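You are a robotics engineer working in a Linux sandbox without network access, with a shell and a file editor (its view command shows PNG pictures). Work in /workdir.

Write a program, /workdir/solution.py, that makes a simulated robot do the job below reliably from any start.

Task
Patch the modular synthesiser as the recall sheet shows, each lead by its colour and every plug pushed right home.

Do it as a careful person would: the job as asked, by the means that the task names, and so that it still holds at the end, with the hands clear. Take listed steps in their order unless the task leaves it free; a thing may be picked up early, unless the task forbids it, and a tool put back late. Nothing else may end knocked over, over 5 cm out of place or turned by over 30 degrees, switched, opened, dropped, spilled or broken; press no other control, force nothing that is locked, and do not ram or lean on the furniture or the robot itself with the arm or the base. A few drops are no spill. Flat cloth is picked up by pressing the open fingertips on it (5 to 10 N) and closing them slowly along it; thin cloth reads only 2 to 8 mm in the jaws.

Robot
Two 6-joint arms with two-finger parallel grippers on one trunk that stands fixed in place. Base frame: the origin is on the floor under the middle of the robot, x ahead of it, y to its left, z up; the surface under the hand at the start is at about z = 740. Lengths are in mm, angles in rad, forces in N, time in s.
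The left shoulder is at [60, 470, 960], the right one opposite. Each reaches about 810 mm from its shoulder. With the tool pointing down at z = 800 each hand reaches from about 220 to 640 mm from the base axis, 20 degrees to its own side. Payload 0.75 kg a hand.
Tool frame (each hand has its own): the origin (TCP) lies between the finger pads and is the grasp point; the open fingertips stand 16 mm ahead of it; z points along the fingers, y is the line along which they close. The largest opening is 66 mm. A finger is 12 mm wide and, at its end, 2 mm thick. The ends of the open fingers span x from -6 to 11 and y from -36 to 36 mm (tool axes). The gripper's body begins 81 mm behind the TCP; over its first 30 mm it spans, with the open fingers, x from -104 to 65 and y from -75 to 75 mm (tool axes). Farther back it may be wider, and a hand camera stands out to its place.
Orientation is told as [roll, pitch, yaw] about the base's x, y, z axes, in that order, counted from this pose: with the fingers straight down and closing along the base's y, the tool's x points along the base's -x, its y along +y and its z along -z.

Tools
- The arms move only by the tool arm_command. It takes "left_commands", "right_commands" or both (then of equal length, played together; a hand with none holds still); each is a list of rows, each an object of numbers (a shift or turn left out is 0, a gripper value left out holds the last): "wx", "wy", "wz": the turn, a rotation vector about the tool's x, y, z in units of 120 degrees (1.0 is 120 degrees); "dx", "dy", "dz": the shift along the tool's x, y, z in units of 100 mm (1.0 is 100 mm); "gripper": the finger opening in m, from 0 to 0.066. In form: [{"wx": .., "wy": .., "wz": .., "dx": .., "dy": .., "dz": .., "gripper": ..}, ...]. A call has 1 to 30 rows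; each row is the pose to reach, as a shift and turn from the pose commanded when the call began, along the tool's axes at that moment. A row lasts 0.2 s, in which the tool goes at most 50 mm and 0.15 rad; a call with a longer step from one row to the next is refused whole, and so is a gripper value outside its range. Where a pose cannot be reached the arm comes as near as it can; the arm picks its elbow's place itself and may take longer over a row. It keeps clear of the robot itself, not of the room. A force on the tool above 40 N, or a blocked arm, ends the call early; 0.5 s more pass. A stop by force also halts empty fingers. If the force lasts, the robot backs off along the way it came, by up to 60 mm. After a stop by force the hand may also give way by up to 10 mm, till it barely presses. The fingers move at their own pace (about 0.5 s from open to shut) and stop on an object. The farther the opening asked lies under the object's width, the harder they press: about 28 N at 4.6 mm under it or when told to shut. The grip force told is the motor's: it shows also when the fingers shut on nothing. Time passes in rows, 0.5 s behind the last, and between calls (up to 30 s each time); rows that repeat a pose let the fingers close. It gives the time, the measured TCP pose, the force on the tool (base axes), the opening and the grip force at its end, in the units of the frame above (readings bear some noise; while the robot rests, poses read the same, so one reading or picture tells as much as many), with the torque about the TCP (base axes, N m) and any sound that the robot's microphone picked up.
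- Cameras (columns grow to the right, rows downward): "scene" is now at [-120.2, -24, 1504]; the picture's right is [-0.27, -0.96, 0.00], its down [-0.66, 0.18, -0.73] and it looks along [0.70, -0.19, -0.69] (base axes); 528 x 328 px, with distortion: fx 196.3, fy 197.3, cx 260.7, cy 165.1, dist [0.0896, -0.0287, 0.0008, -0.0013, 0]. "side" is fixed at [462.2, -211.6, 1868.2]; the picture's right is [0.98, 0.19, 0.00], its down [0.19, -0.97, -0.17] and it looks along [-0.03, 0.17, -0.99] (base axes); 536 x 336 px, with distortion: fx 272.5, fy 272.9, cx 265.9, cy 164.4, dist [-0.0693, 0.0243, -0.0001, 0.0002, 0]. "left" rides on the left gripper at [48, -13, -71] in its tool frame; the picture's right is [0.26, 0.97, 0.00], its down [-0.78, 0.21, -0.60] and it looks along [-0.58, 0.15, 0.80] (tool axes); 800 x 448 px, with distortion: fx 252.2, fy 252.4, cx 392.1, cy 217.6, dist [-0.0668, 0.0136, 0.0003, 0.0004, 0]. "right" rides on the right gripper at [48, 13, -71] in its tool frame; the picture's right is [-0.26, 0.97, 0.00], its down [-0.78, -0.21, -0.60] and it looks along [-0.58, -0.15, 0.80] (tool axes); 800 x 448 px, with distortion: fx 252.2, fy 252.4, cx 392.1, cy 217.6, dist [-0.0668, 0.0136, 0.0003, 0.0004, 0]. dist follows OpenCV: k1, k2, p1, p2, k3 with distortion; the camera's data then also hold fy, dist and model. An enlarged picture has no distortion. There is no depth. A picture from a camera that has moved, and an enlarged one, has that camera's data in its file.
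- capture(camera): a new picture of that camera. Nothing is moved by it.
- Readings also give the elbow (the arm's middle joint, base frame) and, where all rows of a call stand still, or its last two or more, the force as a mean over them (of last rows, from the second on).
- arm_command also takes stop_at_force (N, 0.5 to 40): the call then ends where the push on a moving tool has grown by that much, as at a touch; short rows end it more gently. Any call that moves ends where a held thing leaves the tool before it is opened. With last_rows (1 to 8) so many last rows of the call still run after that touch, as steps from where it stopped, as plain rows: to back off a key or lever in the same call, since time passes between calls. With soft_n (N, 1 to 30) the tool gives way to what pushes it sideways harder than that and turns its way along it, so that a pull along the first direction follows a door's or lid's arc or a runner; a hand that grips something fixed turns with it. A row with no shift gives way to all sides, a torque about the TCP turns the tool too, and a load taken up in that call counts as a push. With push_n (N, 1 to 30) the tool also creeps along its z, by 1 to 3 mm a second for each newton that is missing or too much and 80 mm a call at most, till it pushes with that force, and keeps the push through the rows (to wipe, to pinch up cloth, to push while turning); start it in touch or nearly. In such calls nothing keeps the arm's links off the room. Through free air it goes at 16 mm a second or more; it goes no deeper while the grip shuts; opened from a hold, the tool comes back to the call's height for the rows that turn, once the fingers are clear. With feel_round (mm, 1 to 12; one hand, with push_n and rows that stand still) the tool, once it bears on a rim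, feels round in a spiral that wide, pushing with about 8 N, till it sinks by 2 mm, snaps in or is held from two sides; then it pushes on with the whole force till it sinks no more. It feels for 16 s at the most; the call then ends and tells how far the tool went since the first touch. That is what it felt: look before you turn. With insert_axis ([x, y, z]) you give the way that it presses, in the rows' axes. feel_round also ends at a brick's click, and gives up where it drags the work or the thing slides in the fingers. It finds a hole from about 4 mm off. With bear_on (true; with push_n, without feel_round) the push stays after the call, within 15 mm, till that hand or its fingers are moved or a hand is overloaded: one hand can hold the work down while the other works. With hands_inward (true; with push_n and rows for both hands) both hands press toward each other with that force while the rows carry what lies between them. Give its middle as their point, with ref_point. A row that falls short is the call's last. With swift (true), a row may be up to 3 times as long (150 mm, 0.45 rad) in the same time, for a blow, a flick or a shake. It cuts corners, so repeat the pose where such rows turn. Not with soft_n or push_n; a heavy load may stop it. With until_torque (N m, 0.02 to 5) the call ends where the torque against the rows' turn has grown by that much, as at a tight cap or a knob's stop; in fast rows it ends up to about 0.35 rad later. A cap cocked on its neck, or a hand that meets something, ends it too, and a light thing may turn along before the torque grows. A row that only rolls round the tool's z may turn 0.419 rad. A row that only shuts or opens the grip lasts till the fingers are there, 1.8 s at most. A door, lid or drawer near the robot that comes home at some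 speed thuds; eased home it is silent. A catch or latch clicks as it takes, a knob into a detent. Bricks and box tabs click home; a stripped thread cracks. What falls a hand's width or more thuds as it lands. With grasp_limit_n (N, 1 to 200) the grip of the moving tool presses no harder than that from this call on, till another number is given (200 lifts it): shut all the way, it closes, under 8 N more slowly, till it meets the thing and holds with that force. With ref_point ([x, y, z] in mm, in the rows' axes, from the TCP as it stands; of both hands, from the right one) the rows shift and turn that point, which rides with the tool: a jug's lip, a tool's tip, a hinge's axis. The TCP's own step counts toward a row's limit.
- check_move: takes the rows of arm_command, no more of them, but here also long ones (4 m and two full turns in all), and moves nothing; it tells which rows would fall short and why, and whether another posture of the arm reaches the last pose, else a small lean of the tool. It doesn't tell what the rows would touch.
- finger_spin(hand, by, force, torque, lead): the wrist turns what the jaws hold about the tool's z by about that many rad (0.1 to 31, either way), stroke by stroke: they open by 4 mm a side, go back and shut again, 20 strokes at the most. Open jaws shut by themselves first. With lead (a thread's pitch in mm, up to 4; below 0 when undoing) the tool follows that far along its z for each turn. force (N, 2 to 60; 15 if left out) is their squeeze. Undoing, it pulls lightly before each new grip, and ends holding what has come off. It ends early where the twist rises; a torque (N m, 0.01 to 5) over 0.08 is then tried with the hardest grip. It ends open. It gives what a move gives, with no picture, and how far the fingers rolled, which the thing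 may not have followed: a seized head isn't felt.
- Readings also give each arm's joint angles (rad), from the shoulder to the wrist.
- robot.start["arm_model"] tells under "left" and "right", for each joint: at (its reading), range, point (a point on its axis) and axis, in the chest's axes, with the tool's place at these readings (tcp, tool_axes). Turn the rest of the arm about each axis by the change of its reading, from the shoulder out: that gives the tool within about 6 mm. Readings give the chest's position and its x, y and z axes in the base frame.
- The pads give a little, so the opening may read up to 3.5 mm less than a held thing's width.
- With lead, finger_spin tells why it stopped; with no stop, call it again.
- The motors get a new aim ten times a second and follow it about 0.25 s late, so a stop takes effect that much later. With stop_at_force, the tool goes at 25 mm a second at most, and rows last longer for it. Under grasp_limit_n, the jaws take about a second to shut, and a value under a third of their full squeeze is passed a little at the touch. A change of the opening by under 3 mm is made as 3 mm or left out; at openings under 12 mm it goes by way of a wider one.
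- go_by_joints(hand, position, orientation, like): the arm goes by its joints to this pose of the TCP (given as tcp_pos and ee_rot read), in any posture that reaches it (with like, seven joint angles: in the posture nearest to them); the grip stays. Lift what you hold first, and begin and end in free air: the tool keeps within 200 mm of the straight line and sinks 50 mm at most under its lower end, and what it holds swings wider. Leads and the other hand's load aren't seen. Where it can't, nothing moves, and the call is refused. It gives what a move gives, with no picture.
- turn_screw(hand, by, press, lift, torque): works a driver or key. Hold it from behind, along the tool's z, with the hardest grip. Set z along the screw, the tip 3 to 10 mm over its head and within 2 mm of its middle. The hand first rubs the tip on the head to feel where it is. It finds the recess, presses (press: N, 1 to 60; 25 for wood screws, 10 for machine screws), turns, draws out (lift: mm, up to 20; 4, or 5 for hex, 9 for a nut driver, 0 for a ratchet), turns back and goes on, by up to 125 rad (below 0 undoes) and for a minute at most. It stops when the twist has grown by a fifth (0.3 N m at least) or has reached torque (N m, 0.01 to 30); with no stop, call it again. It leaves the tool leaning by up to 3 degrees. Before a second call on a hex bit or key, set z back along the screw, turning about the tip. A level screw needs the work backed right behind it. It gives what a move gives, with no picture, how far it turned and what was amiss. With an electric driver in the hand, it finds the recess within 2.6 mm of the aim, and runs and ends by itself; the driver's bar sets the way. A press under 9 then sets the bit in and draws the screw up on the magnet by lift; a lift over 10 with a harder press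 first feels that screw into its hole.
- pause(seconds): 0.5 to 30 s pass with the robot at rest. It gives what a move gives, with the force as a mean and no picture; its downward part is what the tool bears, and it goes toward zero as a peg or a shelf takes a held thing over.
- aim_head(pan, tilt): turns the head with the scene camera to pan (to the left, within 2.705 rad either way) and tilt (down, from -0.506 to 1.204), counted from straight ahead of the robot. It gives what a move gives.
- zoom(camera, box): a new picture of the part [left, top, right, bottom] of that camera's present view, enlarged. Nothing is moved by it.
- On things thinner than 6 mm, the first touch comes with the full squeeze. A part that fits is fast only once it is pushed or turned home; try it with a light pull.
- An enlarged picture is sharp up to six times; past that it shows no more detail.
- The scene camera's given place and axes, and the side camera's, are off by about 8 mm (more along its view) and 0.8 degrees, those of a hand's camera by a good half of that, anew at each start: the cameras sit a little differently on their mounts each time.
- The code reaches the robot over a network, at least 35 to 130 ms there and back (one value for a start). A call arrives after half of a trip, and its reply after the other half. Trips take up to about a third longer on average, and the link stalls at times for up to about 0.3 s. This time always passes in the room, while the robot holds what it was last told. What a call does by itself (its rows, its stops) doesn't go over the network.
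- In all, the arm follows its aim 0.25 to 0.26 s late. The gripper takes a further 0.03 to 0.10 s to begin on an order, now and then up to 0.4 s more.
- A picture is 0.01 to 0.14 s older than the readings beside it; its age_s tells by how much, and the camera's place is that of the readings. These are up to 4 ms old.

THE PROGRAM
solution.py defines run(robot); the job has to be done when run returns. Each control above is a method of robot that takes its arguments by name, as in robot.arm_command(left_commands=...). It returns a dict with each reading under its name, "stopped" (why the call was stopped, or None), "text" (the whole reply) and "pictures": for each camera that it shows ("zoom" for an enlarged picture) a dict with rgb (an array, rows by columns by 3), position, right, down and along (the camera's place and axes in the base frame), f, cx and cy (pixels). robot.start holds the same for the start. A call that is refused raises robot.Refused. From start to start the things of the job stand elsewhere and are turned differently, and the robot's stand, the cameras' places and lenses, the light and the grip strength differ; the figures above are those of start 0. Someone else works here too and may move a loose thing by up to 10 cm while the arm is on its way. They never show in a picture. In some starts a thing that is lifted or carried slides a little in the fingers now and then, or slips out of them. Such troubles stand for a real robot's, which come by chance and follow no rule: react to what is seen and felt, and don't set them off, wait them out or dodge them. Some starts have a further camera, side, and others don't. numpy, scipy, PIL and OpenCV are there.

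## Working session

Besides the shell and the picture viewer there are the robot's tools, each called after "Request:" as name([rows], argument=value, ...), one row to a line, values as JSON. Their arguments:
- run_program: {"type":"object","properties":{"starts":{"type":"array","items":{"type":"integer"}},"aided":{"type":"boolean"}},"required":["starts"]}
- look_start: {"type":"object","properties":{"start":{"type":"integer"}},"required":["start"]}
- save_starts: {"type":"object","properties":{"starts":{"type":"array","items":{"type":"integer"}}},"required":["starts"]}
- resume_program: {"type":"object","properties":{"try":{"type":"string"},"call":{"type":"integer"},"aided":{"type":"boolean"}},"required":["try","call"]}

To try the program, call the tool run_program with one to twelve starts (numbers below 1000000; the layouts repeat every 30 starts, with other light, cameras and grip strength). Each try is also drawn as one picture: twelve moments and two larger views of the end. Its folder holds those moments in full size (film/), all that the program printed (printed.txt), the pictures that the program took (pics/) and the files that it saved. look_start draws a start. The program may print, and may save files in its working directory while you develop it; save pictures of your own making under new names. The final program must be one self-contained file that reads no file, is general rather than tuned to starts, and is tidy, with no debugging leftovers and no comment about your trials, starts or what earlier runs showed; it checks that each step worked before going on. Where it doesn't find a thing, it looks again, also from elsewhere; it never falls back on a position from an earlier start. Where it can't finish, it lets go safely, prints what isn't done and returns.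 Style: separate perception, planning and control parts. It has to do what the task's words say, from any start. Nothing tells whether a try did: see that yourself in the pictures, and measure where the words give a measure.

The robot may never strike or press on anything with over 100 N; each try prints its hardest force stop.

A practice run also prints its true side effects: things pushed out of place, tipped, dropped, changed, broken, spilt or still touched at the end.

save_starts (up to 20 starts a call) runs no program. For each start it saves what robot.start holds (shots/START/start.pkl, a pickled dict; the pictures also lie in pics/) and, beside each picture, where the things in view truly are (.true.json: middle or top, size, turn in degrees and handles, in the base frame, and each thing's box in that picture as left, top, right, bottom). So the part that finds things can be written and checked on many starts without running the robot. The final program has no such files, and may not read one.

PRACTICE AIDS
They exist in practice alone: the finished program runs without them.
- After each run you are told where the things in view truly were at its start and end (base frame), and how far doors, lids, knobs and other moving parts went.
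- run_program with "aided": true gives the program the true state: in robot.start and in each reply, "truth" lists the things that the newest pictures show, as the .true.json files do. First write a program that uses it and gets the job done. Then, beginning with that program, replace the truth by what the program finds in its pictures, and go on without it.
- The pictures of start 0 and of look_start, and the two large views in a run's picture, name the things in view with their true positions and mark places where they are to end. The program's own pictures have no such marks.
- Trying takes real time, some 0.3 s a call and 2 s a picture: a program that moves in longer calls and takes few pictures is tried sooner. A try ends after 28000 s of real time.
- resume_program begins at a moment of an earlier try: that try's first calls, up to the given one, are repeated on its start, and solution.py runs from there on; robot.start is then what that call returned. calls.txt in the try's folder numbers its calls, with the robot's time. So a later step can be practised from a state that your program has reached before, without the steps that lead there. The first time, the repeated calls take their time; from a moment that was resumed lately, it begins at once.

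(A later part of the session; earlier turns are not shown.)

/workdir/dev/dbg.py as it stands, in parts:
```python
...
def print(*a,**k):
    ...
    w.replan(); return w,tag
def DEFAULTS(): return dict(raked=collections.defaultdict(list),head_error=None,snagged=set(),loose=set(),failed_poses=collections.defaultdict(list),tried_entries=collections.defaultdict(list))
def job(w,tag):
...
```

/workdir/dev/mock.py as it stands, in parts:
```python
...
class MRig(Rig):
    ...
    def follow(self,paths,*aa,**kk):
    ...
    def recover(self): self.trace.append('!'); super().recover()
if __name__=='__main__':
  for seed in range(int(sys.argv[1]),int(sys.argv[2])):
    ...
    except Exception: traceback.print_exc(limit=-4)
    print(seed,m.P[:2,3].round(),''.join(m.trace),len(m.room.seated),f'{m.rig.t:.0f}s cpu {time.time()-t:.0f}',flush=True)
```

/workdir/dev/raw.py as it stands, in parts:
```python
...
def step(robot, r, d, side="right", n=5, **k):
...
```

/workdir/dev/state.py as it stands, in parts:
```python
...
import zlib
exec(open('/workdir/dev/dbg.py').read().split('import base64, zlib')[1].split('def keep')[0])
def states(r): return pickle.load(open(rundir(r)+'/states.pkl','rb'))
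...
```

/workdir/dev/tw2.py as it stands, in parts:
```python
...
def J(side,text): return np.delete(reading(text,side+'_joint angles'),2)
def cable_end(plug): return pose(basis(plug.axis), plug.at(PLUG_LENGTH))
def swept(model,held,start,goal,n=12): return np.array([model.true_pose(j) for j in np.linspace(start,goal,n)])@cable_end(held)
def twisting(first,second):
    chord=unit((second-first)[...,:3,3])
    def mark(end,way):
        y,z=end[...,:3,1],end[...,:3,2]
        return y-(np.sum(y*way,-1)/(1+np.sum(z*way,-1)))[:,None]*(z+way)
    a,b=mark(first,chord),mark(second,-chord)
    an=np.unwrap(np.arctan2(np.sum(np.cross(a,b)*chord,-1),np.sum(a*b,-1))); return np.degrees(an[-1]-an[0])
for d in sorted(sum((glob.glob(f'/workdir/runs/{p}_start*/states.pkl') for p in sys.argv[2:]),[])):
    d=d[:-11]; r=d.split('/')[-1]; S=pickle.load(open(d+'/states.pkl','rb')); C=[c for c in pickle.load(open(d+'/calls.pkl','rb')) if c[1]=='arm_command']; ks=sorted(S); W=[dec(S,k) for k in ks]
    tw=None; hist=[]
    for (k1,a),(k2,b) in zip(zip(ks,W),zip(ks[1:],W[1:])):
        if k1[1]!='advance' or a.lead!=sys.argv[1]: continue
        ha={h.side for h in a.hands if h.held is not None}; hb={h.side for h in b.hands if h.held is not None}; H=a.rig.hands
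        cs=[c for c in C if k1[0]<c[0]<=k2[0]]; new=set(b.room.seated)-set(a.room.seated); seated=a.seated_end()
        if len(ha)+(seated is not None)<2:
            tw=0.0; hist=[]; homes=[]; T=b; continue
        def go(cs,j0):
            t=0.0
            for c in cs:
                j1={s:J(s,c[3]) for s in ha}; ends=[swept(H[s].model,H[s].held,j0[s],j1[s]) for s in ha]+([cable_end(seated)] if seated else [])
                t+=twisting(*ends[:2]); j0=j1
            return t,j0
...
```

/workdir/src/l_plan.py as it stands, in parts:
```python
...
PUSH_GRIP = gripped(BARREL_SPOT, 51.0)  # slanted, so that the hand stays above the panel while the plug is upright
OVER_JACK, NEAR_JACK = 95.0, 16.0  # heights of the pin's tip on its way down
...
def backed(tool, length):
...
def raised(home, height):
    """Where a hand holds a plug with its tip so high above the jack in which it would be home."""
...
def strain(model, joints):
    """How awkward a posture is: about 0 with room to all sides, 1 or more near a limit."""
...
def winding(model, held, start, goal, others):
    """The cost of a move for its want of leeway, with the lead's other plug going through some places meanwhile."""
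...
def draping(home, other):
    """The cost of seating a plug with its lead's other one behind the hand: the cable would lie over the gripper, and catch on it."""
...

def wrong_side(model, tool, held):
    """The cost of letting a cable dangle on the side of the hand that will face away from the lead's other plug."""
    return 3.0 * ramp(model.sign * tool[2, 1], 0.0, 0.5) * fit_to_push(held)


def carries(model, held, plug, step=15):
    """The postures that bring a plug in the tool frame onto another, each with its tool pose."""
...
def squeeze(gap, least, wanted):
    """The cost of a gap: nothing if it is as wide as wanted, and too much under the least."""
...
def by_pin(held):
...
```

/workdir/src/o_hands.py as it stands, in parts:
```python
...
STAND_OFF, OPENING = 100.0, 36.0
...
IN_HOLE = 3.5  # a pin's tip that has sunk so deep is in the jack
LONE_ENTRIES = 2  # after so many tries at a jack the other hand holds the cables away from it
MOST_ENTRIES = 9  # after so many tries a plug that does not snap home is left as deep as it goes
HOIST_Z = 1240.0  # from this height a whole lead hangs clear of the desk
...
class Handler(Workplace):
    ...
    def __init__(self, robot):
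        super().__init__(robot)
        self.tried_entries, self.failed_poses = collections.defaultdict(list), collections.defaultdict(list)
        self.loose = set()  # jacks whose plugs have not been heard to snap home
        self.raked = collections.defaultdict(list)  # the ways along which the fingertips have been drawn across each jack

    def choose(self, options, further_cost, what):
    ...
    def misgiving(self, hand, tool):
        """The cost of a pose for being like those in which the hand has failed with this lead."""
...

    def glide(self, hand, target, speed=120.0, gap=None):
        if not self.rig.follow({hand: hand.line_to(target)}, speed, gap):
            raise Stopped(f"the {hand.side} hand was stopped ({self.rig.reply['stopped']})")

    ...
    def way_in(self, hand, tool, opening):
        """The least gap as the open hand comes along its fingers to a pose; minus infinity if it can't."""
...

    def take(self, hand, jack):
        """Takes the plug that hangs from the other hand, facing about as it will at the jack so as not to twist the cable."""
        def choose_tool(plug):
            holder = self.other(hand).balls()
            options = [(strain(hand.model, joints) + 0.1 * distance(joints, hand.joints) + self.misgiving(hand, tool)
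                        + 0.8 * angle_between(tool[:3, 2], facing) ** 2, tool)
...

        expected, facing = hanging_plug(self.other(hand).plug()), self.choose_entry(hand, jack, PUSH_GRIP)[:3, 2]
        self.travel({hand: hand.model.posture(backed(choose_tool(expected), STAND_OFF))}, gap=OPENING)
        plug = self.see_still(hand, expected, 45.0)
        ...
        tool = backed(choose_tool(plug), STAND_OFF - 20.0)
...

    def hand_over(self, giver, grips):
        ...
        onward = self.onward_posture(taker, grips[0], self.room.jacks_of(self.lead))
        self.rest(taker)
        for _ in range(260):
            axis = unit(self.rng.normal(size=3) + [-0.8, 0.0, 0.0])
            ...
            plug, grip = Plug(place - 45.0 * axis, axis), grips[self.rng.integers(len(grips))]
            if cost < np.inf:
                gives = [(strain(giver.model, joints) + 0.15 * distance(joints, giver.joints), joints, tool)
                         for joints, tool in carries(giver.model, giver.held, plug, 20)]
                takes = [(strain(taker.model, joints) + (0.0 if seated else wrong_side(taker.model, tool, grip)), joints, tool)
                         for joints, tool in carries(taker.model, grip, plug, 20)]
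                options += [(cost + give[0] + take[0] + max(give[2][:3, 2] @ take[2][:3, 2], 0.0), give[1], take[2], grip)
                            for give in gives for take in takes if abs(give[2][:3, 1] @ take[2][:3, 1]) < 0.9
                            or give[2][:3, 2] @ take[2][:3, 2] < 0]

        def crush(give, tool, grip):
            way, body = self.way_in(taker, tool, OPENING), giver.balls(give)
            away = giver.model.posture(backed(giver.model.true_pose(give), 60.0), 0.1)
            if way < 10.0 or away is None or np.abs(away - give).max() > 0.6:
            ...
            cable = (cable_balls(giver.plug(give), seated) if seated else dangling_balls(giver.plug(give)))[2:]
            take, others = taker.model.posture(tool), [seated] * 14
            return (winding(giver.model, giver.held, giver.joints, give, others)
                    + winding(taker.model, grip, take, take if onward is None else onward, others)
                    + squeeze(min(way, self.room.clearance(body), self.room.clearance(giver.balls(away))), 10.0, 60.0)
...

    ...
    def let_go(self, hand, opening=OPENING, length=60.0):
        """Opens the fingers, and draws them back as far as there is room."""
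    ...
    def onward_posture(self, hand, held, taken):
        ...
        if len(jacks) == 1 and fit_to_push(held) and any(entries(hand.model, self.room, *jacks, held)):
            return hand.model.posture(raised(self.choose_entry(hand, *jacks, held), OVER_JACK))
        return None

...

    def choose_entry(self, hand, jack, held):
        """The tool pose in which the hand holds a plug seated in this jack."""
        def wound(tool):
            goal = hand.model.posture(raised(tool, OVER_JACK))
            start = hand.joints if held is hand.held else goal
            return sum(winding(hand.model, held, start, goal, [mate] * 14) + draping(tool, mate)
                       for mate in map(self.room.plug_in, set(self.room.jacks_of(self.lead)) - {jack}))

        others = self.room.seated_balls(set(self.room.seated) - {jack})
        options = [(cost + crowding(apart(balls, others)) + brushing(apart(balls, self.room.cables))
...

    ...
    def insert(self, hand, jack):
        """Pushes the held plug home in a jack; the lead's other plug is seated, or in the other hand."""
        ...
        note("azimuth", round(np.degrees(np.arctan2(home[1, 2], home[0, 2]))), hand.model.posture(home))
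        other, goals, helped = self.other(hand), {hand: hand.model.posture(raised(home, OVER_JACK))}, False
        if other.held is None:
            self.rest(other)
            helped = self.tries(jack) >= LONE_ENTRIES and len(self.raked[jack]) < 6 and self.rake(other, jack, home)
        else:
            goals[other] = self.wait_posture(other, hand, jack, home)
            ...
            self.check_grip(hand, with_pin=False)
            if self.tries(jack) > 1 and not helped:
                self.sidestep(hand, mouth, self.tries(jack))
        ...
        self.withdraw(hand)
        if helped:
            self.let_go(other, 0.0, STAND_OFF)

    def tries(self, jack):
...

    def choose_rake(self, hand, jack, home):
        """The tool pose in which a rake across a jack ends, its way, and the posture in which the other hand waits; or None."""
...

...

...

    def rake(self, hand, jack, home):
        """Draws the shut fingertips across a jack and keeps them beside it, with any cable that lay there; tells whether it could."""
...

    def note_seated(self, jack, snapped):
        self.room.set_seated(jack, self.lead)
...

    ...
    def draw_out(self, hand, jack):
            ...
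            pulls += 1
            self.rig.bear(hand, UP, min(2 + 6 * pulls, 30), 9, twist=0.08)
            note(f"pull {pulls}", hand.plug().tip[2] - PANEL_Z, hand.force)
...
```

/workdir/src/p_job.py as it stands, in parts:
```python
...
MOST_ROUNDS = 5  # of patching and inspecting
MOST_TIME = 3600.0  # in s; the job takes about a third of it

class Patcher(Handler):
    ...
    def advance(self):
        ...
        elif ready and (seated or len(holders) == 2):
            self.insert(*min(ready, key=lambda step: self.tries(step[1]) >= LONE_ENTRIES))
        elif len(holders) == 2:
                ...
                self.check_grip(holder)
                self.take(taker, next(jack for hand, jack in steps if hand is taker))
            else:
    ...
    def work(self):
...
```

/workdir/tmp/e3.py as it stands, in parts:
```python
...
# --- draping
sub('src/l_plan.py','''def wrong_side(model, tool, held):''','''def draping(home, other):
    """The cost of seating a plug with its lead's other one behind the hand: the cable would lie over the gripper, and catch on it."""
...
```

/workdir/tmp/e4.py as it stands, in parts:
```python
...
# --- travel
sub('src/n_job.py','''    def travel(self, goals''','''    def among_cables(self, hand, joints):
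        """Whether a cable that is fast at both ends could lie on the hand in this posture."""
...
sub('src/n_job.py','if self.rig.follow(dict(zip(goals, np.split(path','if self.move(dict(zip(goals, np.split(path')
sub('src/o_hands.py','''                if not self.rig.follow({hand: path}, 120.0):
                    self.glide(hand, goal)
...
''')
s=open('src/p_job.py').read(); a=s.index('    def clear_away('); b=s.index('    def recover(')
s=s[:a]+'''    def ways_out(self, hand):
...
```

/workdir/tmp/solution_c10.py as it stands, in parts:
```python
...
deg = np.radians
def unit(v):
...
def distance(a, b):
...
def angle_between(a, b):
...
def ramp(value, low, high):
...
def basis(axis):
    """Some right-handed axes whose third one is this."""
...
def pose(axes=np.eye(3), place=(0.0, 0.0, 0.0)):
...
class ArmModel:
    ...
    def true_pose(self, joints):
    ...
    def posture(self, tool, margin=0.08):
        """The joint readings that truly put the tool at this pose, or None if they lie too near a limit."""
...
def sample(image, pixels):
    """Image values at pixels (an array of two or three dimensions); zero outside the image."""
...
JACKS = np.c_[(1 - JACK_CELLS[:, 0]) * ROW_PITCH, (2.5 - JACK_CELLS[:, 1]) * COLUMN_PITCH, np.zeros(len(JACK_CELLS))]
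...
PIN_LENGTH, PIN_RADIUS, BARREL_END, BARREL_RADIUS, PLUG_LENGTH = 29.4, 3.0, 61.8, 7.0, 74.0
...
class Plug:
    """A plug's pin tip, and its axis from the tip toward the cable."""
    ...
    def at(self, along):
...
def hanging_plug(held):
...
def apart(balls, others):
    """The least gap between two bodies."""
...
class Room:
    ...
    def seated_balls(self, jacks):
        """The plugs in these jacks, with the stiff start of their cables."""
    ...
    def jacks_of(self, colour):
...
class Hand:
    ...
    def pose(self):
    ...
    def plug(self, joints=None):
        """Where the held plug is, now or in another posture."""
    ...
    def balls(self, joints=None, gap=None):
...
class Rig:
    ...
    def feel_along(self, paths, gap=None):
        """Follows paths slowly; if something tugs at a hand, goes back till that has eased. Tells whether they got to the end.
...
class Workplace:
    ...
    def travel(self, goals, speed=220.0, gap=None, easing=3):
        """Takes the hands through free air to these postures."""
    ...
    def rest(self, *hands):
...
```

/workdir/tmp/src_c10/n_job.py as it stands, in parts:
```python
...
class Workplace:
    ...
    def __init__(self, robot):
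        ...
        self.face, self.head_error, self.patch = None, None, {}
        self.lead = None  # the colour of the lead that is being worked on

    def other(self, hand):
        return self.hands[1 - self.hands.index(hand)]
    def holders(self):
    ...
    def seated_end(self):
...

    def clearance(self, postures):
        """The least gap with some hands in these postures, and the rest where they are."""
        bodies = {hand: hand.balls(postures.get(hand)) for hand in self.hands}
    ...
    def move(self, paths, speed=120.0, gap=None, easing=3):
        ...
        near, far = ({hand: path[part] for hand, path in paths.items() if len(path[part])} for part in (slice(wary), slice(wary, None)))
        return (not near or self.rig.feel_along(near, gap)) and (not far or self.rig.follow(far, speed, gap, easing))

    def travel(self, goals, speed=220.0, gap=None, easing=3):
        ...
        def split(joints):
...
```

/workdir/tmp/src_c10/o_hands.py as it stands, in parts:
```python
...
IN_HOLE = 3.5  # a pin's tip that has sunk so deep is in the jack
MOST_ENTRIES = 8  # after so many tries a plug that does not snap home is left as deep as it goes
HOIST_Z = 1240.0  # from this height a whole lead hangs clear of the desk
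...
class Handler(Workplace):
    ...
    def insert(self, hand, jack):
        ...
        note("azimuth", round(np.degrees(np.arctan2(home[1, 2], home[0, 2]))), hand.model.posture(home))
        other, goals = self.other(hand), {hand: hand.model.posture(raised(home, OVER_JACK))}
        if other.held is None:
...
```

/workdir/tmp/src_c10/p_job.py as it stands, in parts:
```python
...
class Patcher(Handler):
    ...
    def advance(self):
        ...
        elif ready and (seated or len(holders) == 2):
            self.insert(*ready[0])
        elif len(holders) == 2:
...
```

```bash
cd /workdir; cp -r src tmp/src_rake; python3 - <<'EOF'
import re
def sub(f,a,b):
    s=open(f).read(); assert s.count(a)==1,(f,a,s.count(a)); open(f,'w').write(s.replace(a,b))
# ---- the rake goes out
import shutil; shutil.copy('tmp/src_c10/l_plan.py','src/l_plan.py')
f='src/o_hands.py'; s=open(f).read()
i,j=s.index('    def choose_rake'),s.index('    def note_seated'); open(f,'w').write(s[:i]+s[j:])
sub(f,'LONE_ENTRIES = 2  # after so many tries at a jack the other hand holds the cables away from it\nMOST_ENTRIES = 9','MOST_ENTRIES = 8')
sub(f,'        self.raked = collections.defaultdict(list)  # the ways along which the fingertips have been drawn across each jack\n','')
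sub(f,'other, goals, helped = self.other(hand), {hand: hand.model.posture(raised(home, OVER_JACK))}, False','other, goals = self.other(hand), {hand: hand.model.posture(raised(home, OVER_JACK))}')
sub(f,'            helped = self.tries(jack) >= LONE_ENTRIES and len(self.raked[jack]) < 6 and self.rake(other, jack, home)\n','')
sub(f,' > 1 and not helped:',' > 1:')
sub(f,'        if helped:\n            self.let_go(other, 0.0, STAND_OFF)\n','')
sub('src/p_job.py','self.insert(*min(ready, key=lambda step: self.tries(step[1]) >= LONE_ENTRIES))','self.insert(*ready[0])')
sub('dev/dbg.py','raked=collections.defaultdict(list)','twist=0.0')
# ---- twist
sub('src/l_plan.py','def wrong_side(','''def cable_end(plug):
    """The frame in which the cable leaves a plug."""
    return pose(basis(plug.axis), plug.at(PLUG_LENGTH))


def swept(model, held, start, goal):
    """The frames that the cable's end on a held plug goes through as the arm moves."""
    return np.array([model.true_pose(joints) for joints in np.linspace(start, goal, 12)]) @ cable_end(held)


def twisting(first, second):
    """By how much a cable gets twisted as its ends go through some frames; one end may stay in a single frame."""
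    def mark(end, way):  # the frame's y axis, once the cable has bent onto the line between its ends
        y, z = end[..., :3, 1], end[..., :3, 2]
        return y - (z + way) * np.sum(y * way, axis=1, keepdims=True) / (1.0 + np.sum(z * way, axis=1, keepdims=True))

    line = unit((second - first)[:, :3, 3])
    a, b = mark(first, line), mark(second, -line)
    angles = np.unwrap(np.arctan2(np.sum(np.cross(a, b) * line, axis=1), np.sum(a * b, axis=1)))
    return angles[-1] - angles[0]


def wrong_side(''')
f='src/n_job.py'
sub(f,"        self.lead = None  # the colour of the lead that is being worked on\n","        self.lead = None  # the colour of the lead that is being worked on\n        self.twist = 0.0  # of its cable, since one of its plugs last hung free\n")
sub(f,'''    def clearance(self, postures):
''','''    def twist_by(self, starts, goals):
        """The cable's twist once the hands that hold it have moved; a hand is taken to be where it is unless told otherwise."""
        ends = [swept(hand.model, hand.held, starts.get(hand, hand.joints), goals.get(hand, hand.joints)) for hand in self.holders()]
        if len(ends) == 1 and self.seated_end():
            ends.append(cable_end(self.seated_end()))
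        return self.twist + twisting(*ends) if len(ends) == 2 else 0.0

    def clearance(self, postures):
''')
sub(f,'''        return (not near or self.rig.feel_along(near, gap)) and (not far or self.rig.follow(far, speed, gap, easing))
''','''        starts = {hand: hand.joints for hand in paths}
        try:
            return (not near or self.rig.feel_along(near, gap)) and (not far or self.rig.follow(far, speed, gap, easing))
        finally:
            self.twist = self.twist_by(starts, {})
''')
f='src/o_hands.py'
sub(f,'''    def glide(self, hand, target''','''    def coiling(self, twist):
        """The cost of seating the lead with a twist: its cable would coil down onto the jacks round it that are still to be filled."""
        waiting = [jack for colour, pair in self.patch.items() for jack in pair if colour != self.lead and jack not in self.room.seated]
        near = np.sum(cdist(JACKS[waiting], JACKS[list(self.patch[self.lead])]).min(axis=1) < 100.0)
        return 0.5 * min(near, 8) * ramp(abs(twist), deg(20), deg(300))

    def glide(self, hand, target''')
# second plug's entry
sub(f,'''            start = hand.joints if held is hand.held else goal
            return sum(winding(hand.model, held, start, goal, [mate] * 14) + draping(tool, mate)
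''','''            start = hand.joints if held is hand.held else goal
            return sum(winding(hand.model, held, start, goal, [mate] * 14) + draping(tool, mate)
                       + (held is hand.held) * self.coiling(self.twist_by({}, {hand: hand.model.posture(tool)}))
''')
# hand-over
sub(f,'''            take, others = taker.model.posture(tool), [seated] * 14
            return (winding(giver.model, giver.held, giver.joints, give, others)
''','''            take, others = taker.model.posture(tool), [seated] * 14
            return (coils(give, take, grip) + winding(giver.model, giver.held, giver.joints, give, others)
''')
sub(f,'''        def crush(give, tool, grip):
''','''        def coils(give, take, grip):
            if onward is None or seated is None:
                return 0.0
            return self.coiling(self.twist_by({}, {giver: give}) + twisting(swept(taker.model, grip, take, onward), cable_end(seated)))

        def crush(give, tool, grip):
''')
EOF
cat > dev/mock2.py <<'EOF'
# the mock on the real layouts' panels; tells each lead's twist.  args: lead to stop after, layouts
exec(open('/workdir/dev/mock.py').read().split("if __name__")[0])
PS={}
for f in sorted(glob.glob('/workdir/runs/0[4-6]*/states.pkl')):
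    import zlib
    S=pickle.load(open(f,'rb')); n=int(f.split('start')[1].split('/')[0])
    if S and min(S)[0]<70:
        e=pickle.loads(zlib.decompress(S[min(S)]))[0]; PS[n%30]=e[2]['room'][2]['panel']
class Done(Exception): pass
class M2(M):
    def note_seated(self,j,s):
        super().note_seated(j,s); self.trace.append(f'{j}'+(f'<{np.degrees(self.twist):.0f}>' if len(self.room.jacks_of(self.lead))==2 else ''))
    def patch_lead(self):
        super().patch_lead()
        if self.lead==sys.argv[1]: raise Done
    def pick_lead(self): super().pick_lead(); self.trace.append(self.picker.side[0]+('p' if by_pin(self.picker.held) else 'b'))
    def plan(self,settled):
        if BARREL and not self.holders() and settled==[self.other(self.picker)]: return 99.0,[]
        return super().plan(settled)
if 'old' in sys.argv: M2.coiling=lambda self,t:0.0
for a in sys.argv[2:]:
    if a in('old','v'): continue
    BARREL=a.endswith('b'); n=int(a.rstrip('b'))
    if n not in PS: continue
    m=M2(n); m.P=PS[n]; t=time.time()
    for k,c in enumerate(('blue','yellow','red','green','white','purple')):
        y=np.clip(m.P[1,3]+(1 if k<3 else -1)*(290+70*(k%3)),-570,420); m.desk[c]=[Plug(np.array([p.tip[0],y+d,747.]),p.axis) for p,d in zip(m.desk[c],(-22,22))]
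    try: m.work()
    except Done: pass
    except Exception: traceback.print_exc(limit=-4)
    print(a,m.P[:2,3].round(),round(np.degrees(np.arctan2(m.P[1,0],m.P[0,0]))),''.join(m.trace),f'cpu {time.time()-t:.0f}',flush=True)
EOF
export OMP_NUM_THREADS=1 OPENBLAS_NUM_THREADS=1; (timeout 150 python3 dev/mock2.py green old 17 12b 28b 8b 16 15 2 > tmp/m_old.txt 2>&1 &) ; timeout 150 python3 dev/mock2.py green 17 12b 28b 8b 16 15 2 > tmp/m_new.txt 2>&1; cat tmp/m_old.txt; echo; cat tmp/m_new.txt
```

```text
17 [351.  10.] -6  y:lpht[hold the 3.58]L0R2<-105> g:rptL4hL10<-280> cpu 14
12b [419.  57.] -4  g:rbhhtL4R10<-106> cpu 5
28b [360. -55.] 5  g:rbhhtL4R10<-228> cpu 3
8b [396. -48.] 0  y:lbhhtL0R2<183> g:rbhht[hold the 5.08]L4R10<-85> cpu 21
16 [329.  14.] -2  y:lptR0hR2<-70> g:rptL4hL10<-218> cpu 8
15 [434.  68.] -1  y:lbhtL0hL2<-220> g:rptL4hL10<161> cpu 8
2 [285. -54.] 4  g:rptL10hL4<24> cpu 3

17 [351.  10.] -6  y:lpht[hold the 3.58]L0R2<-105> g:rptL4[pass the 3.75]hL10<124> cpu 15
12b [419.  57.] -4  g:rbhhtL4R10<-94> cpu 5
28b [360. -55.] 5  g:rbhhtL4R10<-84> cpu 4
8b [396. -48.] 0  y:lbhhtL0R2<119> g:rbhht[hold the 5.06]L4R10<-81> cpu 21
16 [329.  14.] -2  y:lptR0hR2<-70> g:rptL4hL10<-150> cpu 8
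15 [434.  68.] -1  y:lbhtL0hL2<20> g:rptL4hL10<22> cpu 16
2 [285. -54.] 4  g:rptL10hL4<24> cpu 3
```

```bash
cd /workdir; python3 - <<'EOF'
def sub(f,a,b):
    s=open(f).read(); assert s.count(a)==1,(f,a,s.count(a)); open(f,'w').write(s.replace(a,b))
f='src/o_hands.py'
sub(f,'''        def coils(give, take, grip):
            if onward is None or seated is None:
                return 0.0
            return self.coiling(self.twist_by({}, {giver: give}) + twisting(swept(taker.model, grip, take, onward), cable_end(seated)))

''','')
sub(f,'return (coils(give, take, grip) + winding(giver','return (winding(giver')
s=open(f).read()
i,j=s.index('            if cost < np.inf:\n                gives'),s.index('        def crush(give, tool, grip)')
s=s[:i]+'''            if cost < np.inf:
                gives = [(strain(giver.model, joints) + 0.15 * distance(joints, giver.joints), joints, tool,
                          self.twist_by({}, {giver: joints}) if last else 0.0)
                         for joints, tool in carries(giver.model, giver.held, plug, 20)]
                takes = [(strain(taker.model, joints) + (0.0 if seated else wrong_side(taker.model, tool, grip)), joints, tool,
                          twisting(swept(taker.model, grip, joints, onward), cable_end(seated)) if last else 0.0)
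                         for joints, tool in carries(taker.model, grip, plug, 20) if gives]
                options += [(cost + give[0] + take[0] + max(give[2][:3, 2] @ take[2][:3, 2], 0.0) + coiling(give[3] + take[3], waiting),
                             give[1], take[2], grip) for give in gives for take in takes
                            if abs(give[2][:3, 1] @ take[2][:3, 1]) < 0.9 or give[2][:3, 2] @ take[2][:3, 2] < 0]

'''+s[j:]
i,j=s.index('    def coiling(self'),s.index('    def glide(self, hand, target')
s=s[:i]+'''    def jacks_waiting(self):
        """How many jacks near the lead's own are still to be filled by other leads."""
        empty = [jack for colour, pair in self.patch.items() for jack in pair if colour != self.lead and jack not in self.room.seated]
        return int(np.sum(cdist(JACKS[empty], JACKS[list(self.patch[self.lead])]).min(axis=1) < 100.0))

'''+s[j:]
open(f,'w').write(s)
sub(f,'''        self.rest(taker)
        for _ in range(260):''','''        last, waiting = onward is not None and seated is not None, self.jacks_waiting()
        self.rest(taker)
        for _ in range(260):''')
sub(f,'''(held is hand.held) * self.coiling(self.twist_by({}, {hand: hand.model.posture(tool)}))''','''(held is hand.held) * coiling(self.twist_by({}, {hand: hand.model.posture(tool)}), self.jacks_waiting())''')
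sub('src/l_plan.py','def wrong_side(','''def coiling(twist, waiting):
    """The cost of seating a lead with a twist: its cable would coil down onto the jacks round it, so many of which are yet to be filled."""
    return 0.5 * waiting * min(max(abs(twist) - deg(20), 0.0) / deg(280), 1.0)


def wrong_side(''')
# take
s=open(f).read()
i,j=s.index('    def take(self, hand, jack)'),s.index('        self.travel({hand: hand.model.posture(backed(choose_tool(expected)')
s=s[:i]+'''    def take(self, hand, steps):
        """Takes the plug that hangs from the other hand, facing so that the steps (hand, jack) to come twist the cable little."""
        def twist_cost(joints, tool):
            if len(homes) == 1:  # the other plug is passed on later, which takes care of the twist
                return 0.8 * angle_between(tool[:3, 2], homes[hand][:3, 2]) ** 2
            first, second = (swept(pusher.model, PUSH_GRIP, joints if pusher is hand else pusher.joints, pusher.model.posture(home))
                             for pusher, home in homes.items())
            return (0.2 * angle_between(tool[:3, 2], homes[hand][:3, 2]) ** 2
                    + coiling(twisting(first, second[0]) + twisting(first[-1], second), self.jacks_waiting()))

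        def choose_tool(plug):
            holder = self.other(hand).balls()
            options = [(strain(hand.model, joints) + 0.1 * distance(joints, hand.joints) + self.misgiving(hand, tool)
                        + twist_cost(joints, tool), tool) for joints, tool in carries(hand.model, PUSH_GRIP, plug, 10)]
            return self.choose(options, lambda tool: squeeze(self.way_in(hand, tool, OPENING), 5.0, 40.0) + squeeze(
                apart(hand.balls(hand.model.posture(tool)), holder), 5.0, 40.0), f"take the {self.lead} plug")[0]

        expected, homes = hanging_plug(self.other(hand).plug()), {}
        for pusher, jack in steps:
            homes.setdefault(pusher, self.choose_entry(pusher, jack, PUSH_GRIP))
'''+s[j:]
open(f,'w').write(s)
sub('src/p_job.py','self.take(taker, next(jack for hand, jack in steps if hand is taker))','self.take(taker, steps)')
sub('dev/mock2.py',"M2.coiling=lambda self,t:0.0","coiling=lambda t,w:0.0")
EOF
export OMP_NUM_THREADS=1 OPENBLAS_NUM_THREADS=1; (timeout 200 python3 dev/mock2.py green 17 12b 28b 8b 16 15 2 18 9 > tmp/m_a.txt 2>&1 &) ; timeout 200 python3 dev/mock2.py green 4b 10b 0 1 5 6 7 11 13 25 26 22 20b 23b > tmp/m_b.txt 2>&1; sleep 5; cat tmp/m_a.txt; echo; cat tmp/m_b.txt
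```

```text
17 [351.  10.] -6  y:lpht[hold the 5.00]L0R2<-43> g:rptL4hL10<88> cpu 21
12b [419.  57.] -4  g:rbhhtL4R10<-16> cpu 26
28b [360. -55.] 5  g:rbhh[take the 3.01]tL4R10<-62> cpu 6
8b [396. -48.] 0  y:lbhhtL0R2<89> g:rbhht[hold the 5.11]L4R10<-81> cpu 20
16 [329.  14.] -2  y:lptR0hR2<-70> g:rptL4hL10<2> cpu 11
15 [434.  68.] -1  y:lbhtL0hL2<20> g:rptL4hL10<10> cpu 13
2 [285. -54.] 4  g:rptL10hL4<24> cpu 4
18 [356. -51.] -11  y:lpt[hold the 3.45]R0hR2<-72> g:rptL4hL10<-12> cpu 15
9 [392.  12.] 5  y:lphtL0R2<-38> g:rptL4hL10<20> cpu 25

4b [ 446. -103.] 8  g:rbhhtL4R10<-6> cpu 12
10b [388.  -6.] -6  y:lbhht[hold the 5.51]L0R2<13> g:rbhht[hold the 6.90]R4[reach FI 9.62]L10<-235> cpu 38
0 [458. -51.] 6  g:rphtR10L4<92> cpu 4
1 [370. -99.] 6  g:rphtL4R10<-19> cpu 17
5 [342. -83.] 3  g:rphtL4R10<17> cpu 7
6 [407. -60.] -1  y:lptR0hR2<-61> g:rptL10hL4<31> cpu 9
7 [388. -44.] 5  y:lptR0hR2<-69> g:rptL10hL4<26> cpu 9
11 [380. -59.] 1  g:rptL10hL4<20> cpu 4
13 [423.   9.] -9  y:lphtL0R2<-155> g:rptL4hL10<20> cpu 16
25 [ 447. -110.] 0  g:rphtR10L4<123> cpu 10
26 [ 387. -145.] -7  g:rphtL4R10<16> cpu 10
22 [421. -88.] 1  g:rphtL4R10<17> cpu 9
20b [400.  46.] 0  g:rbhh[take the 3.44][take the 3.40]tL4R10<-115> cpu 9
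23b [485. -95.] -10  y:lbhhtL0R2<-5> g:rbhtR4hR10<-20> cpu 21
```

```bash
cd /workdir; python3 - <<'EOF'
def sub(f,a,b):
    s=open(f).read(); assert s.count(a)==1,(f,a,s.count(a)); open(f,'w').write(s.replace(a,b))
f='src/o_hands.py'
s=open(f).read()
i,j=s.index('        def twist_cost(joints, tool):'),s.index('        def choose_tool(plug):')
s=s[:i]+'''        def twist_cost(joints, tool):
            swing = 0.4 * angle_between(tool[:3, 2], homes[hand][:3, 2]) ** 2
            if len(homes) == 1:  # the other plug is passed on later, which takes care of the twist
                return 2.0 * swing
            first, second = (swept(pusher.model, PUSH_GRIP, joints if pusher is hand else pusher.joints, pusher.model.posture(home))
                             for pusher, home in homes.items())
            return swing + coiling(twisting(first, second[0]) + twisting(first[-1], second), self.jacks_waiting())

'''+s[j:]
open(f,'w').write(s)
sub(f,'''            homes.setdefault(pusher, self.choose_entry(pusher, jack, PUSH_GRIP))
''','''            if pusher not in homes:
                homes[pusher] = self.choose_entry(pusher, jack, PUSH_GRIP)
''')
sub('src/p_job.py','MOST_TIME = 3600.0  # in s; the job takes about a third of it','MOST_TIME = 3000.0  # in s; the job takes less than half of it')
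EOF
for d in runs/067_*; do echo -n "$(basename $d) $(tail -1 $d/calls.txt | awk '{print $1,$2,$3}'); "; done; echo
export OMP_NUM_THREADS=1 OPENBLAS_NUM_THREADS=1; (timeout 280 python3 dev/mock2.py none 17 28b 0 > tmp/m_a.txt 2>&1 &) ; timeout 280 python3 dev/mock2.py none 10b 20b 25  > tmp/m_b.txt 2>&1; sleep 8; cat tmp/m_a.txt; echo; cat tmp/m_b.txt
```

```text
067_start227 1336 2334.8 s; 067_start262 977 1740.1 s; 067_start298 1799 3310.0 s; 067_start303 768 1568.1 s; 067_start312 917 1690.1 s; 067_start528 669 1342.4 s; 067_start534 826 1582.8 s; 067_start567 680 1388.6 s; 067_start634 753 1454.3 s; 067_start763 721 1406.7 s; 067_start794 698 1364.3 s; 067_start889 686 1378.1 s; 
17 [351.  10.] -6  y:lpht[hold the 5.69](s136)L0R2<650> g:rptL4hL10<6> w:rptL6hL1<30> r:lptR7hR9<-26> b:lptR3hR13<-5> p:rphtL11R12<208> cpu 73
28b [360. -55.] 5  g:rbhh[take the 3.02]tL4R10<-62> y:lbhht[hold the 5.46]L0R2<45> w:rbhht[hold the 6.56](s160)R6L1<-22> r:lbhht(s138)L7R9<131> b:lbhhtL3R13<18> p:rbhhtL11R12<-58> cpu 89
0 [458. -51.] 6  g:rphtR10L4<92> y:lpht[hold the 3.93]L0R2<-124> w:rpht[hold the 3.12]R6L1<98> r:lptR7hR9<-47> p:rphtL11R12<229> b:lptR3hR13<-105> cpu 54

10b [388.  -6.] -6  y:lbhht[hold the 4.96]L0R2<23> g:rbhht[hold the 7.29](s129)R4[reach FI 9.62]L10<-245> w:rbh[pass the 6.10]ht[hold the 7.82](s142)R6L1<19> r:lbhht(s158)L7R9<100> b:lbhhtL3R13<22> p:rbhhtL11R12<-83> cpu 122
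20b [400.  46.] 0  g:rbhh[take the 3.45][take the 3.43]tL4R10<-115> y:lbhtL2hL0<-66> w:rbhht[hold the 3.62](s141)R6L1<7> r:lbhhtL7R9<96> b:lbhhtL3R13<17> p:rbhhtL11R12<-63> cpu 88
25 [ 447. -110.] 0  g:rphtR10L4<123> y:lptR0hR2<-62> w:rphtR6L1<112> r:lptR7hR9<-23> b:lpt[hold the 7.30]R3hR13<19> p:rbhtR11hR12<49> cpu 56
```

```bash
cd /workdir; python3 - <<'EOF'
def sub(f,a,b):
    s=open(f).read(); assert s.count(a)==1,(f,a,s.count(a)); open(f,'w').write(s.replace(a,b))
f='src/o_hands.py'
sub(f,'swing = 0.4 * angle','swing = 0.8 * angle'); sub(f,'return 2.0 * swing','return swing'); sub(f,'return swing + coiling(','return swing + 2.0 * coiling(')
sub('src/l_plan.py','return 0.5 * waiting * min(max(abs(twist) - deg(20), 0.0) / deg(280), 1.0)','return min(waiting / 4.0, 2.0) ** 2 * ramp(abs(twist), deg(20), deg(300))')
sub('src/p_job.py','the job takes less than half of it','the job takes about half of it')
EOF
export OMP_NUM_THREADS=1 OPENBLAS_NUM_THREADS=1; (timeout 200 python3 dev/mock2.py white old 17 28b 10b 20b 0 > tmp/m_a.txt 2>&1 &) ; timeout 200 python3 dev/mock2.py white 17 28b 10b 20b 0  > tmp/m_b.txt 2>&1; cat tmp/m_a.txt; echo; cat tmp/m_b.txt
```

```text
17 [351.  10.] -6  y:lpht[hold the 3.58]L0R2<-105> g:rptL4hL10<-280> w:rptL6hL1<29> cpu 18
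28b [360. -55.] 5  g:rbhhtL4R10<-228> y:lbhht[hold the 7.05]L0R2<60> w:rbhht[hold the 7.01](s173)R6L1<-36> cpu 49
10b [388.  -6.] -6  y:lbhht[hold the 3.30](s126)L0R2<44> g:rbhht[hold the 3.88]R4[reach FI 3.03]L10<217> w:rbhht[hold the 4.61]R6L1<-60> cpu 45
20b [400.  46.] 0  g:rbhhtL4R10<-239> y:lbhtL2hL0<130> w:rbhht[hold the 3.61](s149)R6L1<-97> cpu 35
0 [458. -51.] 6  g:rphtR10L4<100> y:lpht[hold the 3.93]L0R2<-124> w:rpht[hold the 3.12]R6L1<102> cpu 33

17 [351.  10.] -6  y:lpht[hold the 3.81]L0R2<-95> g:rptL4[pass the 4.36]hL10<8> w:rptL6hL1<30> cpu 29
28b [360. -55.] 5  g:rbhh[take the 5.70][take the 5.49]tL4R10<-62> y:lbhht[hold the 5.37]L0R2<59> w:rbhht[hold the 3.35](s130)R6L1<-20> cpu 42
10b [388.  -6.] -6  y:lbhht[hold the 4.96]L0R2<23> g:rbhh[take the 3.77][take the 3.52]t[hold the 7.18](s146)R4[reach FI 8.45]L10<-232> w:rbhht[hold the 4.66]R6L1<-44> cpu 63
20b [400.  46.] 0  g:rbhh[take the 6.57][take the 6.74]tL4R10<-115> y:lbhtL2hL0<18> w:rbhht[hold the 3.62](s141)R6L1<7> cpu 34
```

```bash
cd /workdir; cp -r src tmp/src_tw1; python3 - <<'EOF'
def sub(f,a,b):
    s=open(f).read(); assert s.count(a)==1,(f,a,s.count(a)); open(f,'w').write(s.replace(a,b))
f='src/o_hands.py'
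s=open(f).read()
i,j=s.index('    def choose_entry(self'),s.index('        others = self.room.seated_balls(set(self.room.seated) - {jack})')
s=s[:i]+'''    def choose_entry(self, hand, jack, held, earlier=()):
        """The tool pose in which the hand holds a plug seated in this jack; the lead's other plug may be due in an earlier one."""
        def wound(tool):
            goal, next_step = hand.model.posture(raised(tool, OVER_JACK)), held is hand.held and not earlier
            twist = self.twist_by({}, {hand: hand.model.posture(tool)}) if next_step else 0.0
            return sum(winding(hand.model, held, hand.joints if next_step else goal, goal, [mate] * 14) + draping(tool, mate)
                       + coiling(twist, self.jacks_waiting())
                       for mate in map(self.room.plug_in, {*self.room.jacks_of(self.lead), *earlier} - {jack}))

'''+s[j:]
open(f,'w').write(s)
sub(f,'''        for pusher, jack in steps:
            if pusher not in homes:
                homes[pusher] = self.choose_entry(pusher, jack, PUSH_GRIP)
''','''        for number, (pusher, jack) in enumerate(steps):
            if pusher not in homes:
                homes[pusher] = self.choose_entry(pusher, jack, PUSH_GRIP, [step[1] for step in steps[:number]])
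''')
sub(f,'self.choose_entry(hand, *jacks, held), OVER_JACK))','self.choose_entry(hand, *jacks, held, set(taken) - set(self.room.seated)), OVER_JACK))')
EOF
export OMP_NUM_THREADS=1 OPENBLAS_NUM_THREADS=1; (timeout 100 python3 dev/mock2.py white 17 28b 0 > tmp/m_a.txt 2>&1 &) ; timeout 100 python3 dev/mock2.py white 10b 20b  > tmp/m_b.txt 2>&1; sleep 3; cat tmp/m_a.txt; echo; cat tmp/m_b.txt
```

```text
17 [351.  10.] -6  y:lpht[hold the 3.81]L0R2<-95> g:rptL4[pass the 4.36]hL10<8> w:rptL6hL1<30> cpu 29
28b [360. -55.] 5  g:rbhh[take the 5.70][take the 5.49]tL4R10<-62> y:lbhht[hold the 5.37]L0R2<59> w:rbhht[hold the 3.35](s130)R6L1<-20> cpu 42

10b [388.  -6.] -6  y:lbhht[hold the 4.96]L0R2<23> g:rbhh[take the 3.77][take the 3.52]t[hold the 7.18](s146)R4[reach FI 8.45]L10<-232> w:rbhht[hold the 4.66]R6L1<-44> cpu 65
20b [400.  46.] 0  g:rbhh[take the 6.57][take the 6.74]tL4R10<-115> y:lbhtL2hL0<18> w:rbhht[hold the 3.62](s141)R6L1<7> cpu 34
```

```bash
cd /workdir; python3 dev/final.py; cp solution.py tmp/solution_c11.py; rm -rf tmp/src_c11; cp -r src tmp/src_c11; awk 'length>140{print FILENAME": "FNR": "length}' solution.py; python3 -c "
import importlib.util as u
s=u.spec_from_file_location('s','/workdir/solution.py'); m=u.module_from_spec(s); s.loader.exec_module(m); print(m.run)"; diff tmp/solution_c10.py solution.py
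```

```text
undefined set()
2681 lines; longest 140 ; dropped 33
<function run at 0x7fd976a05bc0>
1211a1212,1238
> def cable_end(plug):
>     """The frame in which the cable leaves a plug."""
>     return pose(basis(plug.axis), plug.at(PLUG_LENGTH))
> 
> 
> def swept(model, held, start, goal):
>     """The frames that the cable's end on a held plug goes through as the arm moves."""
>     return np.array([model.true_pose(joints) for joints in np.linspace(start, goal, 12)]) @ cable_end(held)
> 
> 
> def twisting(first, second):
>     """By how much a cable gets twisted as its ends go through some frames; one end may stay in a single frame."""
>     def mark(end, way):  # the frame's y axis, once the cable has bent onto the line between its ends
>         y, z = end[..., :3, 1], end[..., :3, 2]
>         return y - (z + way) * np.sum(y * way, axis=1, keepdims=True) / (1.0 + np.sum(z * way, axis=1, keepdims=True))
> 
>     line = unit((second - first)[:, :3, 3])
>     a, b = mark(first, line), mark(second, -line)
>     angles = np.unwrap(np.arctan2(np.sum(np.cross(a, b) * line, axis=1), np.sum(a * b, axis=1)))
>     return angles[-1] - angles[0]
> 
> 
> def coiling(twist, waiting):
>     """The cost of seating a lead with a twist: its cable would coil down onto the jacks round it, so many of which are yet to be filled."""
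>     return min(waiting / 4.0, 2.0) ** 2 * ramp(abs(twist), deg(20), deg(300))
> 
> 
1622a1650
>         self.twist = 0.0  # of its cable, since one of its plugs last hung free
1647a1676,1682
>     def twist_by(self, starts, goals):
>         """The cable's twist once the hands that hold it have moved; a hand is taken to be where it is unless told otherwise."""
>         ends = [swept(hand.model, hand.held, starts.get(hand, hand.joints), goals.get(hand, hand.joints)) for hand in self.holders()]
>         if len(ends) == 1 and self.seated_end():
>             ends.append(cable_end(self.seated_end()))
>         return self.twist + twisting(*ends) if len(ends) == 2 else 0.0
> 
1667c1702,1706
<         return (not near or self.rig.feel_along(near, gap)) and (not far or self.rig.follow(far, speed, gap, easing))
---
>         starts = {hand: hand.joints for hand in paths}
>         try:
>             return (not near or self.rig.feel_along(near, gap)) and (not far or self.rig.follow(far, speed, gap, easing))
>         finally:
>             self.twist = self.twist_by(starts, {})
1852a1892,1896
>     def jacks_waiting(self):
>         """How many jacks near the lead's own are still to be filled by other leads."""
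>         empty = [jack for colour, pair in self.patch.items() for jack in pair if colour != self.lead and jack not in self.room.seated]
>         return int(np.sum(cdist(JACKS[empty], JACKS[list(self.patch[self.lead])]).min(axis=1) < 100.0))
> 
2024,2025c2068,2077
<     def take(self, hand, jack):
<         """Takes the plug that hangs from the other hand, facing about as it will at the jack so as not to twist the cable."""
---
>     def take(self, hand, steps):
>         """Takes the plug that hangs from the other hand, facing so that the steps (hand, jack) to come twist the cable little."""
>         def twist_cost(joints, tool):
>             swing = 0.8 * angle_between(tool[:3, 2], homes[hand][:3, 2]) ** 2
>             if len(homes) == 1:  # the other plug is passed on later, which takes care of the twist
>                 return swing
>             first, second = (swept(pusher.model, PUSH_GRIP, joints if pusher is hand else pusher.joints, pusher.model.posture(home))
>                              for pusher, home in homes.items())
>             return swing + 2.0 * coiling(twisting(first, second[0]) + twisting(first[-1], second), self.jacks_waiting())
> 
2029,2030c2081
<                         + 0.8 * angle_between(tool[:3, 2], facing) ** 2, tool)
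<                        for joints, tool in carries(hand.model, PUSH_GRIP, plug, 10)]
---
>                         + twist_cost(joints, tool), tool) for joints, tool in carries(hand.model, PUSH_GRIP, plug, 10)]
2034c2085,2088
<         expected, facing = hanging_plug(self.other(hand).plug()), self.choose_entry(hand, jack, PUSH_GRIP)[:3, 2]
---
>         expected, homes = hanging_plug(self.other(hand).plug()), {}
>         for number, (pusher, jack) in enumerate(steps):
>             if pusher not in homes:
>                 homes[pusher] = self.choose_entry(pusher, jack, PUSH_GRIP, [step[1] for step in steps[:number]])
2046a2101
>         last, waiting = onward is not None and seated is not None, self.jacks_waiting()
2058c2113,2114
<                 gives = [(strain(giver.model, joints) + 0.15 * distance(joints, giver.joints), joints, tool)
---
>                 gives = [(strain(giver.model, joints) + 0.15 * distance(joints, giver.joints), joints, tool,
>                           self.twist_by({}, {giver: joints}) if last else 0.0)
2060,2064c2116,2121
<                 takes = [(strain(taker.model, joints) + (0.0 if seated else wrong_side(taker.model, tool, grip)), joints, tool)
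<                          for joints, tool in carries(taker.model, grip, plug, 20)]
<                 options += [(cost + give[0] + take[0] + max(give[2][:3, 2] @ take[2][:3, 2], 0.0), give[1], take[2], grip)
<                             for give in gives for take in takes if abs(give[2][:3, 1] @ take[2][:3, 1]) < 0.9
<                             or give[2][:3, 2] @ take[2][:3, 2] < 0]
---
>                 takes = [(strain(taker.model, joints) + (0.0 if seated else wrong_side(taker.model, tool, grip)), joints, tool,
>                           twisting(swept(taker.model, grip, joints, onward), cable_end(seated)) if last else 0.0)
>                          for joints, tool in carries(taker.model, grip, plug, 20) if gives]
>                 options += [(cost + give[0] + take[0] + max(give[2][:3, 2] @ take[2][:3, 2], 0.0) + coiling(give[3] + take[3], waiting),
>                              give[1], take[2], grip) for give in gives for take in takes
>                             if abs(give[2][:3, 1] @ take[2][:3, 1]) < 0.9 or give[2][:3, 2] @ take[2][:3, 2] < 0]
2115c2172
<             return hand.model.posture(raised(self.choose_entry(hand, *jacks, held), OVER_JACK))
---
>             return hand.model.posture(raised(self.choose_entry(hand, *jacks, held, set(taken) - set(self.room.seated)), OVER_JACK))
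2152,2153c2209,2210
<     def choose_entry(self, hand, jack, held):
<         """The tool pose in which the hand holds a plug seated in this jack."""
---
>     def choose_entry(self, hand, jack, held, earlier=()):
>         """The tool pose in which the hand holds a plug seated in this jack; the lead's other plug may be due in an earlier one."""
2155,2158c2212,2216
<             goal = hand.model.posture(raised(tool, OVER_JACK))
<             start = hand.joints if held is hand.held else goal
<             return sum(winding(hand.model, held, start, goal, [mate] * 14) + draping(tool, mate)
<                        for mate in map(self.room.plug_in, set(self.room.jacks_of(self.lead)) - {jack}))
---
>             goal, next_step = hand.model.posture(raised(tool, OVER_JACK)), held is hand.held and not earlier
>             twist = self.twist_by({}, {hand: hand.model.posture(tool)}) if next_step else 0.0
>             return sum(winding(hand.model, held, hand.joints if next_step else goal, goal, [mate] * 14) + draping(tool, mate)
>                        + coiling(twist, self.jacks_waiting())
>                        for mate in map(self.room.plug_in, {*self.room.jacks_of(self.lead), *earlier} - {jack}))
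2312,2313c2370,2371
<         """Pushes the held plug down, harder and harder while it moves; tells whether it was heard to snap home."""
<         snaps, proud = self.rig.snaps, np.inf
---
>         """Pushes the held plug down, harder and harder, and twists it if it sticks; tells whether it was heard to snap home."""
>         snaps, proud, stuck = self.rig.snaps, np.inf, False
2315c2373,2374
<             went_on = self.rig.bear(hand, -UP, force)
---
>             twist = 0.14 * stuck
>             went_on = self.rig.bear(hand, -UP, force, twist=twist)
2318c2377
<             if self.rig.snaps > snaps or not went_on or stuck or proud < -8.0:
---
>             if self.rig.snaps > snaps or not went_on or (stuck and (twist or proud > 25.0)) or proud < -8.0:
2321a2381,2385
>     def sticks_in(self, hand, jack):
>         """Whether the pin of the held plug is in a jack."""
>         offset = hand.plug().tip - self.room.jack(jack)
>         return offset[2] < -IN_HOLE and np.linalg.norm(offset[:2]) < ROW_PITCH
> 
2325c2389
<         while hand.plug().tip[2] < PANEL_Z - 10.0 and pulls < 7:
---
>         while self.sticks_in(hand, jack) and pulls < 7:
2330c2394
<         if pulls and (hand.plug().tip[2] < PANEL_Z - 10.0 or hand.gap < BARREL_GAP - 3.0):
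---
>         if pulls and (self.sticks_in(hand, jack) or hand.gap < BARREL_GAP - 3.0):
2346c2410
< MOST_TIME = 3600.0  # in s; the job takes about a third of it
---
> MOST_TIME = 3000.0  # in s; the job takes about half of it
2479c2543
<                 self.take(taker, next(jack for hand, jack in steps if hand is taker))
---
>                 self.take(taker, steps)
2520a2585,2587
>                 for jack in self.patch[self.lead]:
>                     if self.sticks_in(hand, jack):
>                         self.draw_out(hand, jack)
```

Request:
run_program(starts=[840,775,653,520,548,397,541,465,366,886,230,275])

```text
start 840: the simulator could not run this start; take another

start 775: the simulator could not run this start; take another

start 653: the simulator could not run this start; take another

start 520: the simulator could not run this start; take another

start 548: the simulator could not run this start; take another

start 397: the simulator could not run this start; take another

start 541: the simulator could not run this start; take another

start 465: the simulator could not run this start; take another

start 366: the simulator could not run this start; take another

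start 886: the simulator could not run this start; take another

start 230: the simulator could not run this start; take another

start 275: the simulator could not run this start; take another
```

```bash
cd /workdir; ls -lt runs | head -5; ls runs | tail -3; df -h /workdir /tmp | cat; free -m; ps aux --sort=-%cpu | head -5; cmp solution.py tmp/solution_c11.py && echo same; du -sh runs tmp 2>/dev/null
```

```text
total 632
drwxr-xr-x 4 agent agent 4096 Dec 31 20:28 067_start298
drwxr-xr-x 4 agent agent 4096 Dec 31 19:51 067_start227
drwxr-xr-x 4 agent agent 4096 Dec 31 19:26 067_start262
drwxr-xr-x 4 agent agent 4096 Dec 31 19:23 067_start312
067_start763
067_start794
067_start889
Filesystem      Size  Used Avail Use% Mounted on
/dev/vda        252G   16G   67G  19% /
/dev/vda        252G   16G   67G  19% /
               total        used        free      shared  buff/cache   available
Mem:            3984         430        3064          13         783        3554
Swap:              0           0           0
USER       PID %CPU %MEM    VSZ   RSS TTY      STAT START   TIME COMMAND
root     18041  0.4  0.0      0     0 ?        I    17:23   1:00 [kdamond.0]
root         1  0.3  0.3  70100 16292 ?        S<Ll Dec30   7:42 /process_api --firecracker-init --addr 0.0.0.0:2024 --max-ws-buffer-size 32768 --block-local-connections --log-vsock-port 5002 --control-vsock-port 5001 --listen-vsock-port 2024 --tcp-readiness-only --auth-required
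root     19448  0.0  0.0      0     0 ?        I    19:09   0:01 [kworker/0:0-virtio_vsock]
same
13G	runs
607M	tmp
```

```bash
python3 -c "
import random
print(random.SystemRandom().sample(range(900,3000),30))"
```

```text
[2929, 1830, 2656, 968, 2576, 1893, 2657, 1388, 2913, 1411, 1964, 1640, 2107, 2782, 1324, 1279, 2217, 2016, 2324, 1359, 2438, 2327, 2433, 2959, 2315, 2557, 1960, 1555, 1183, 918]
```

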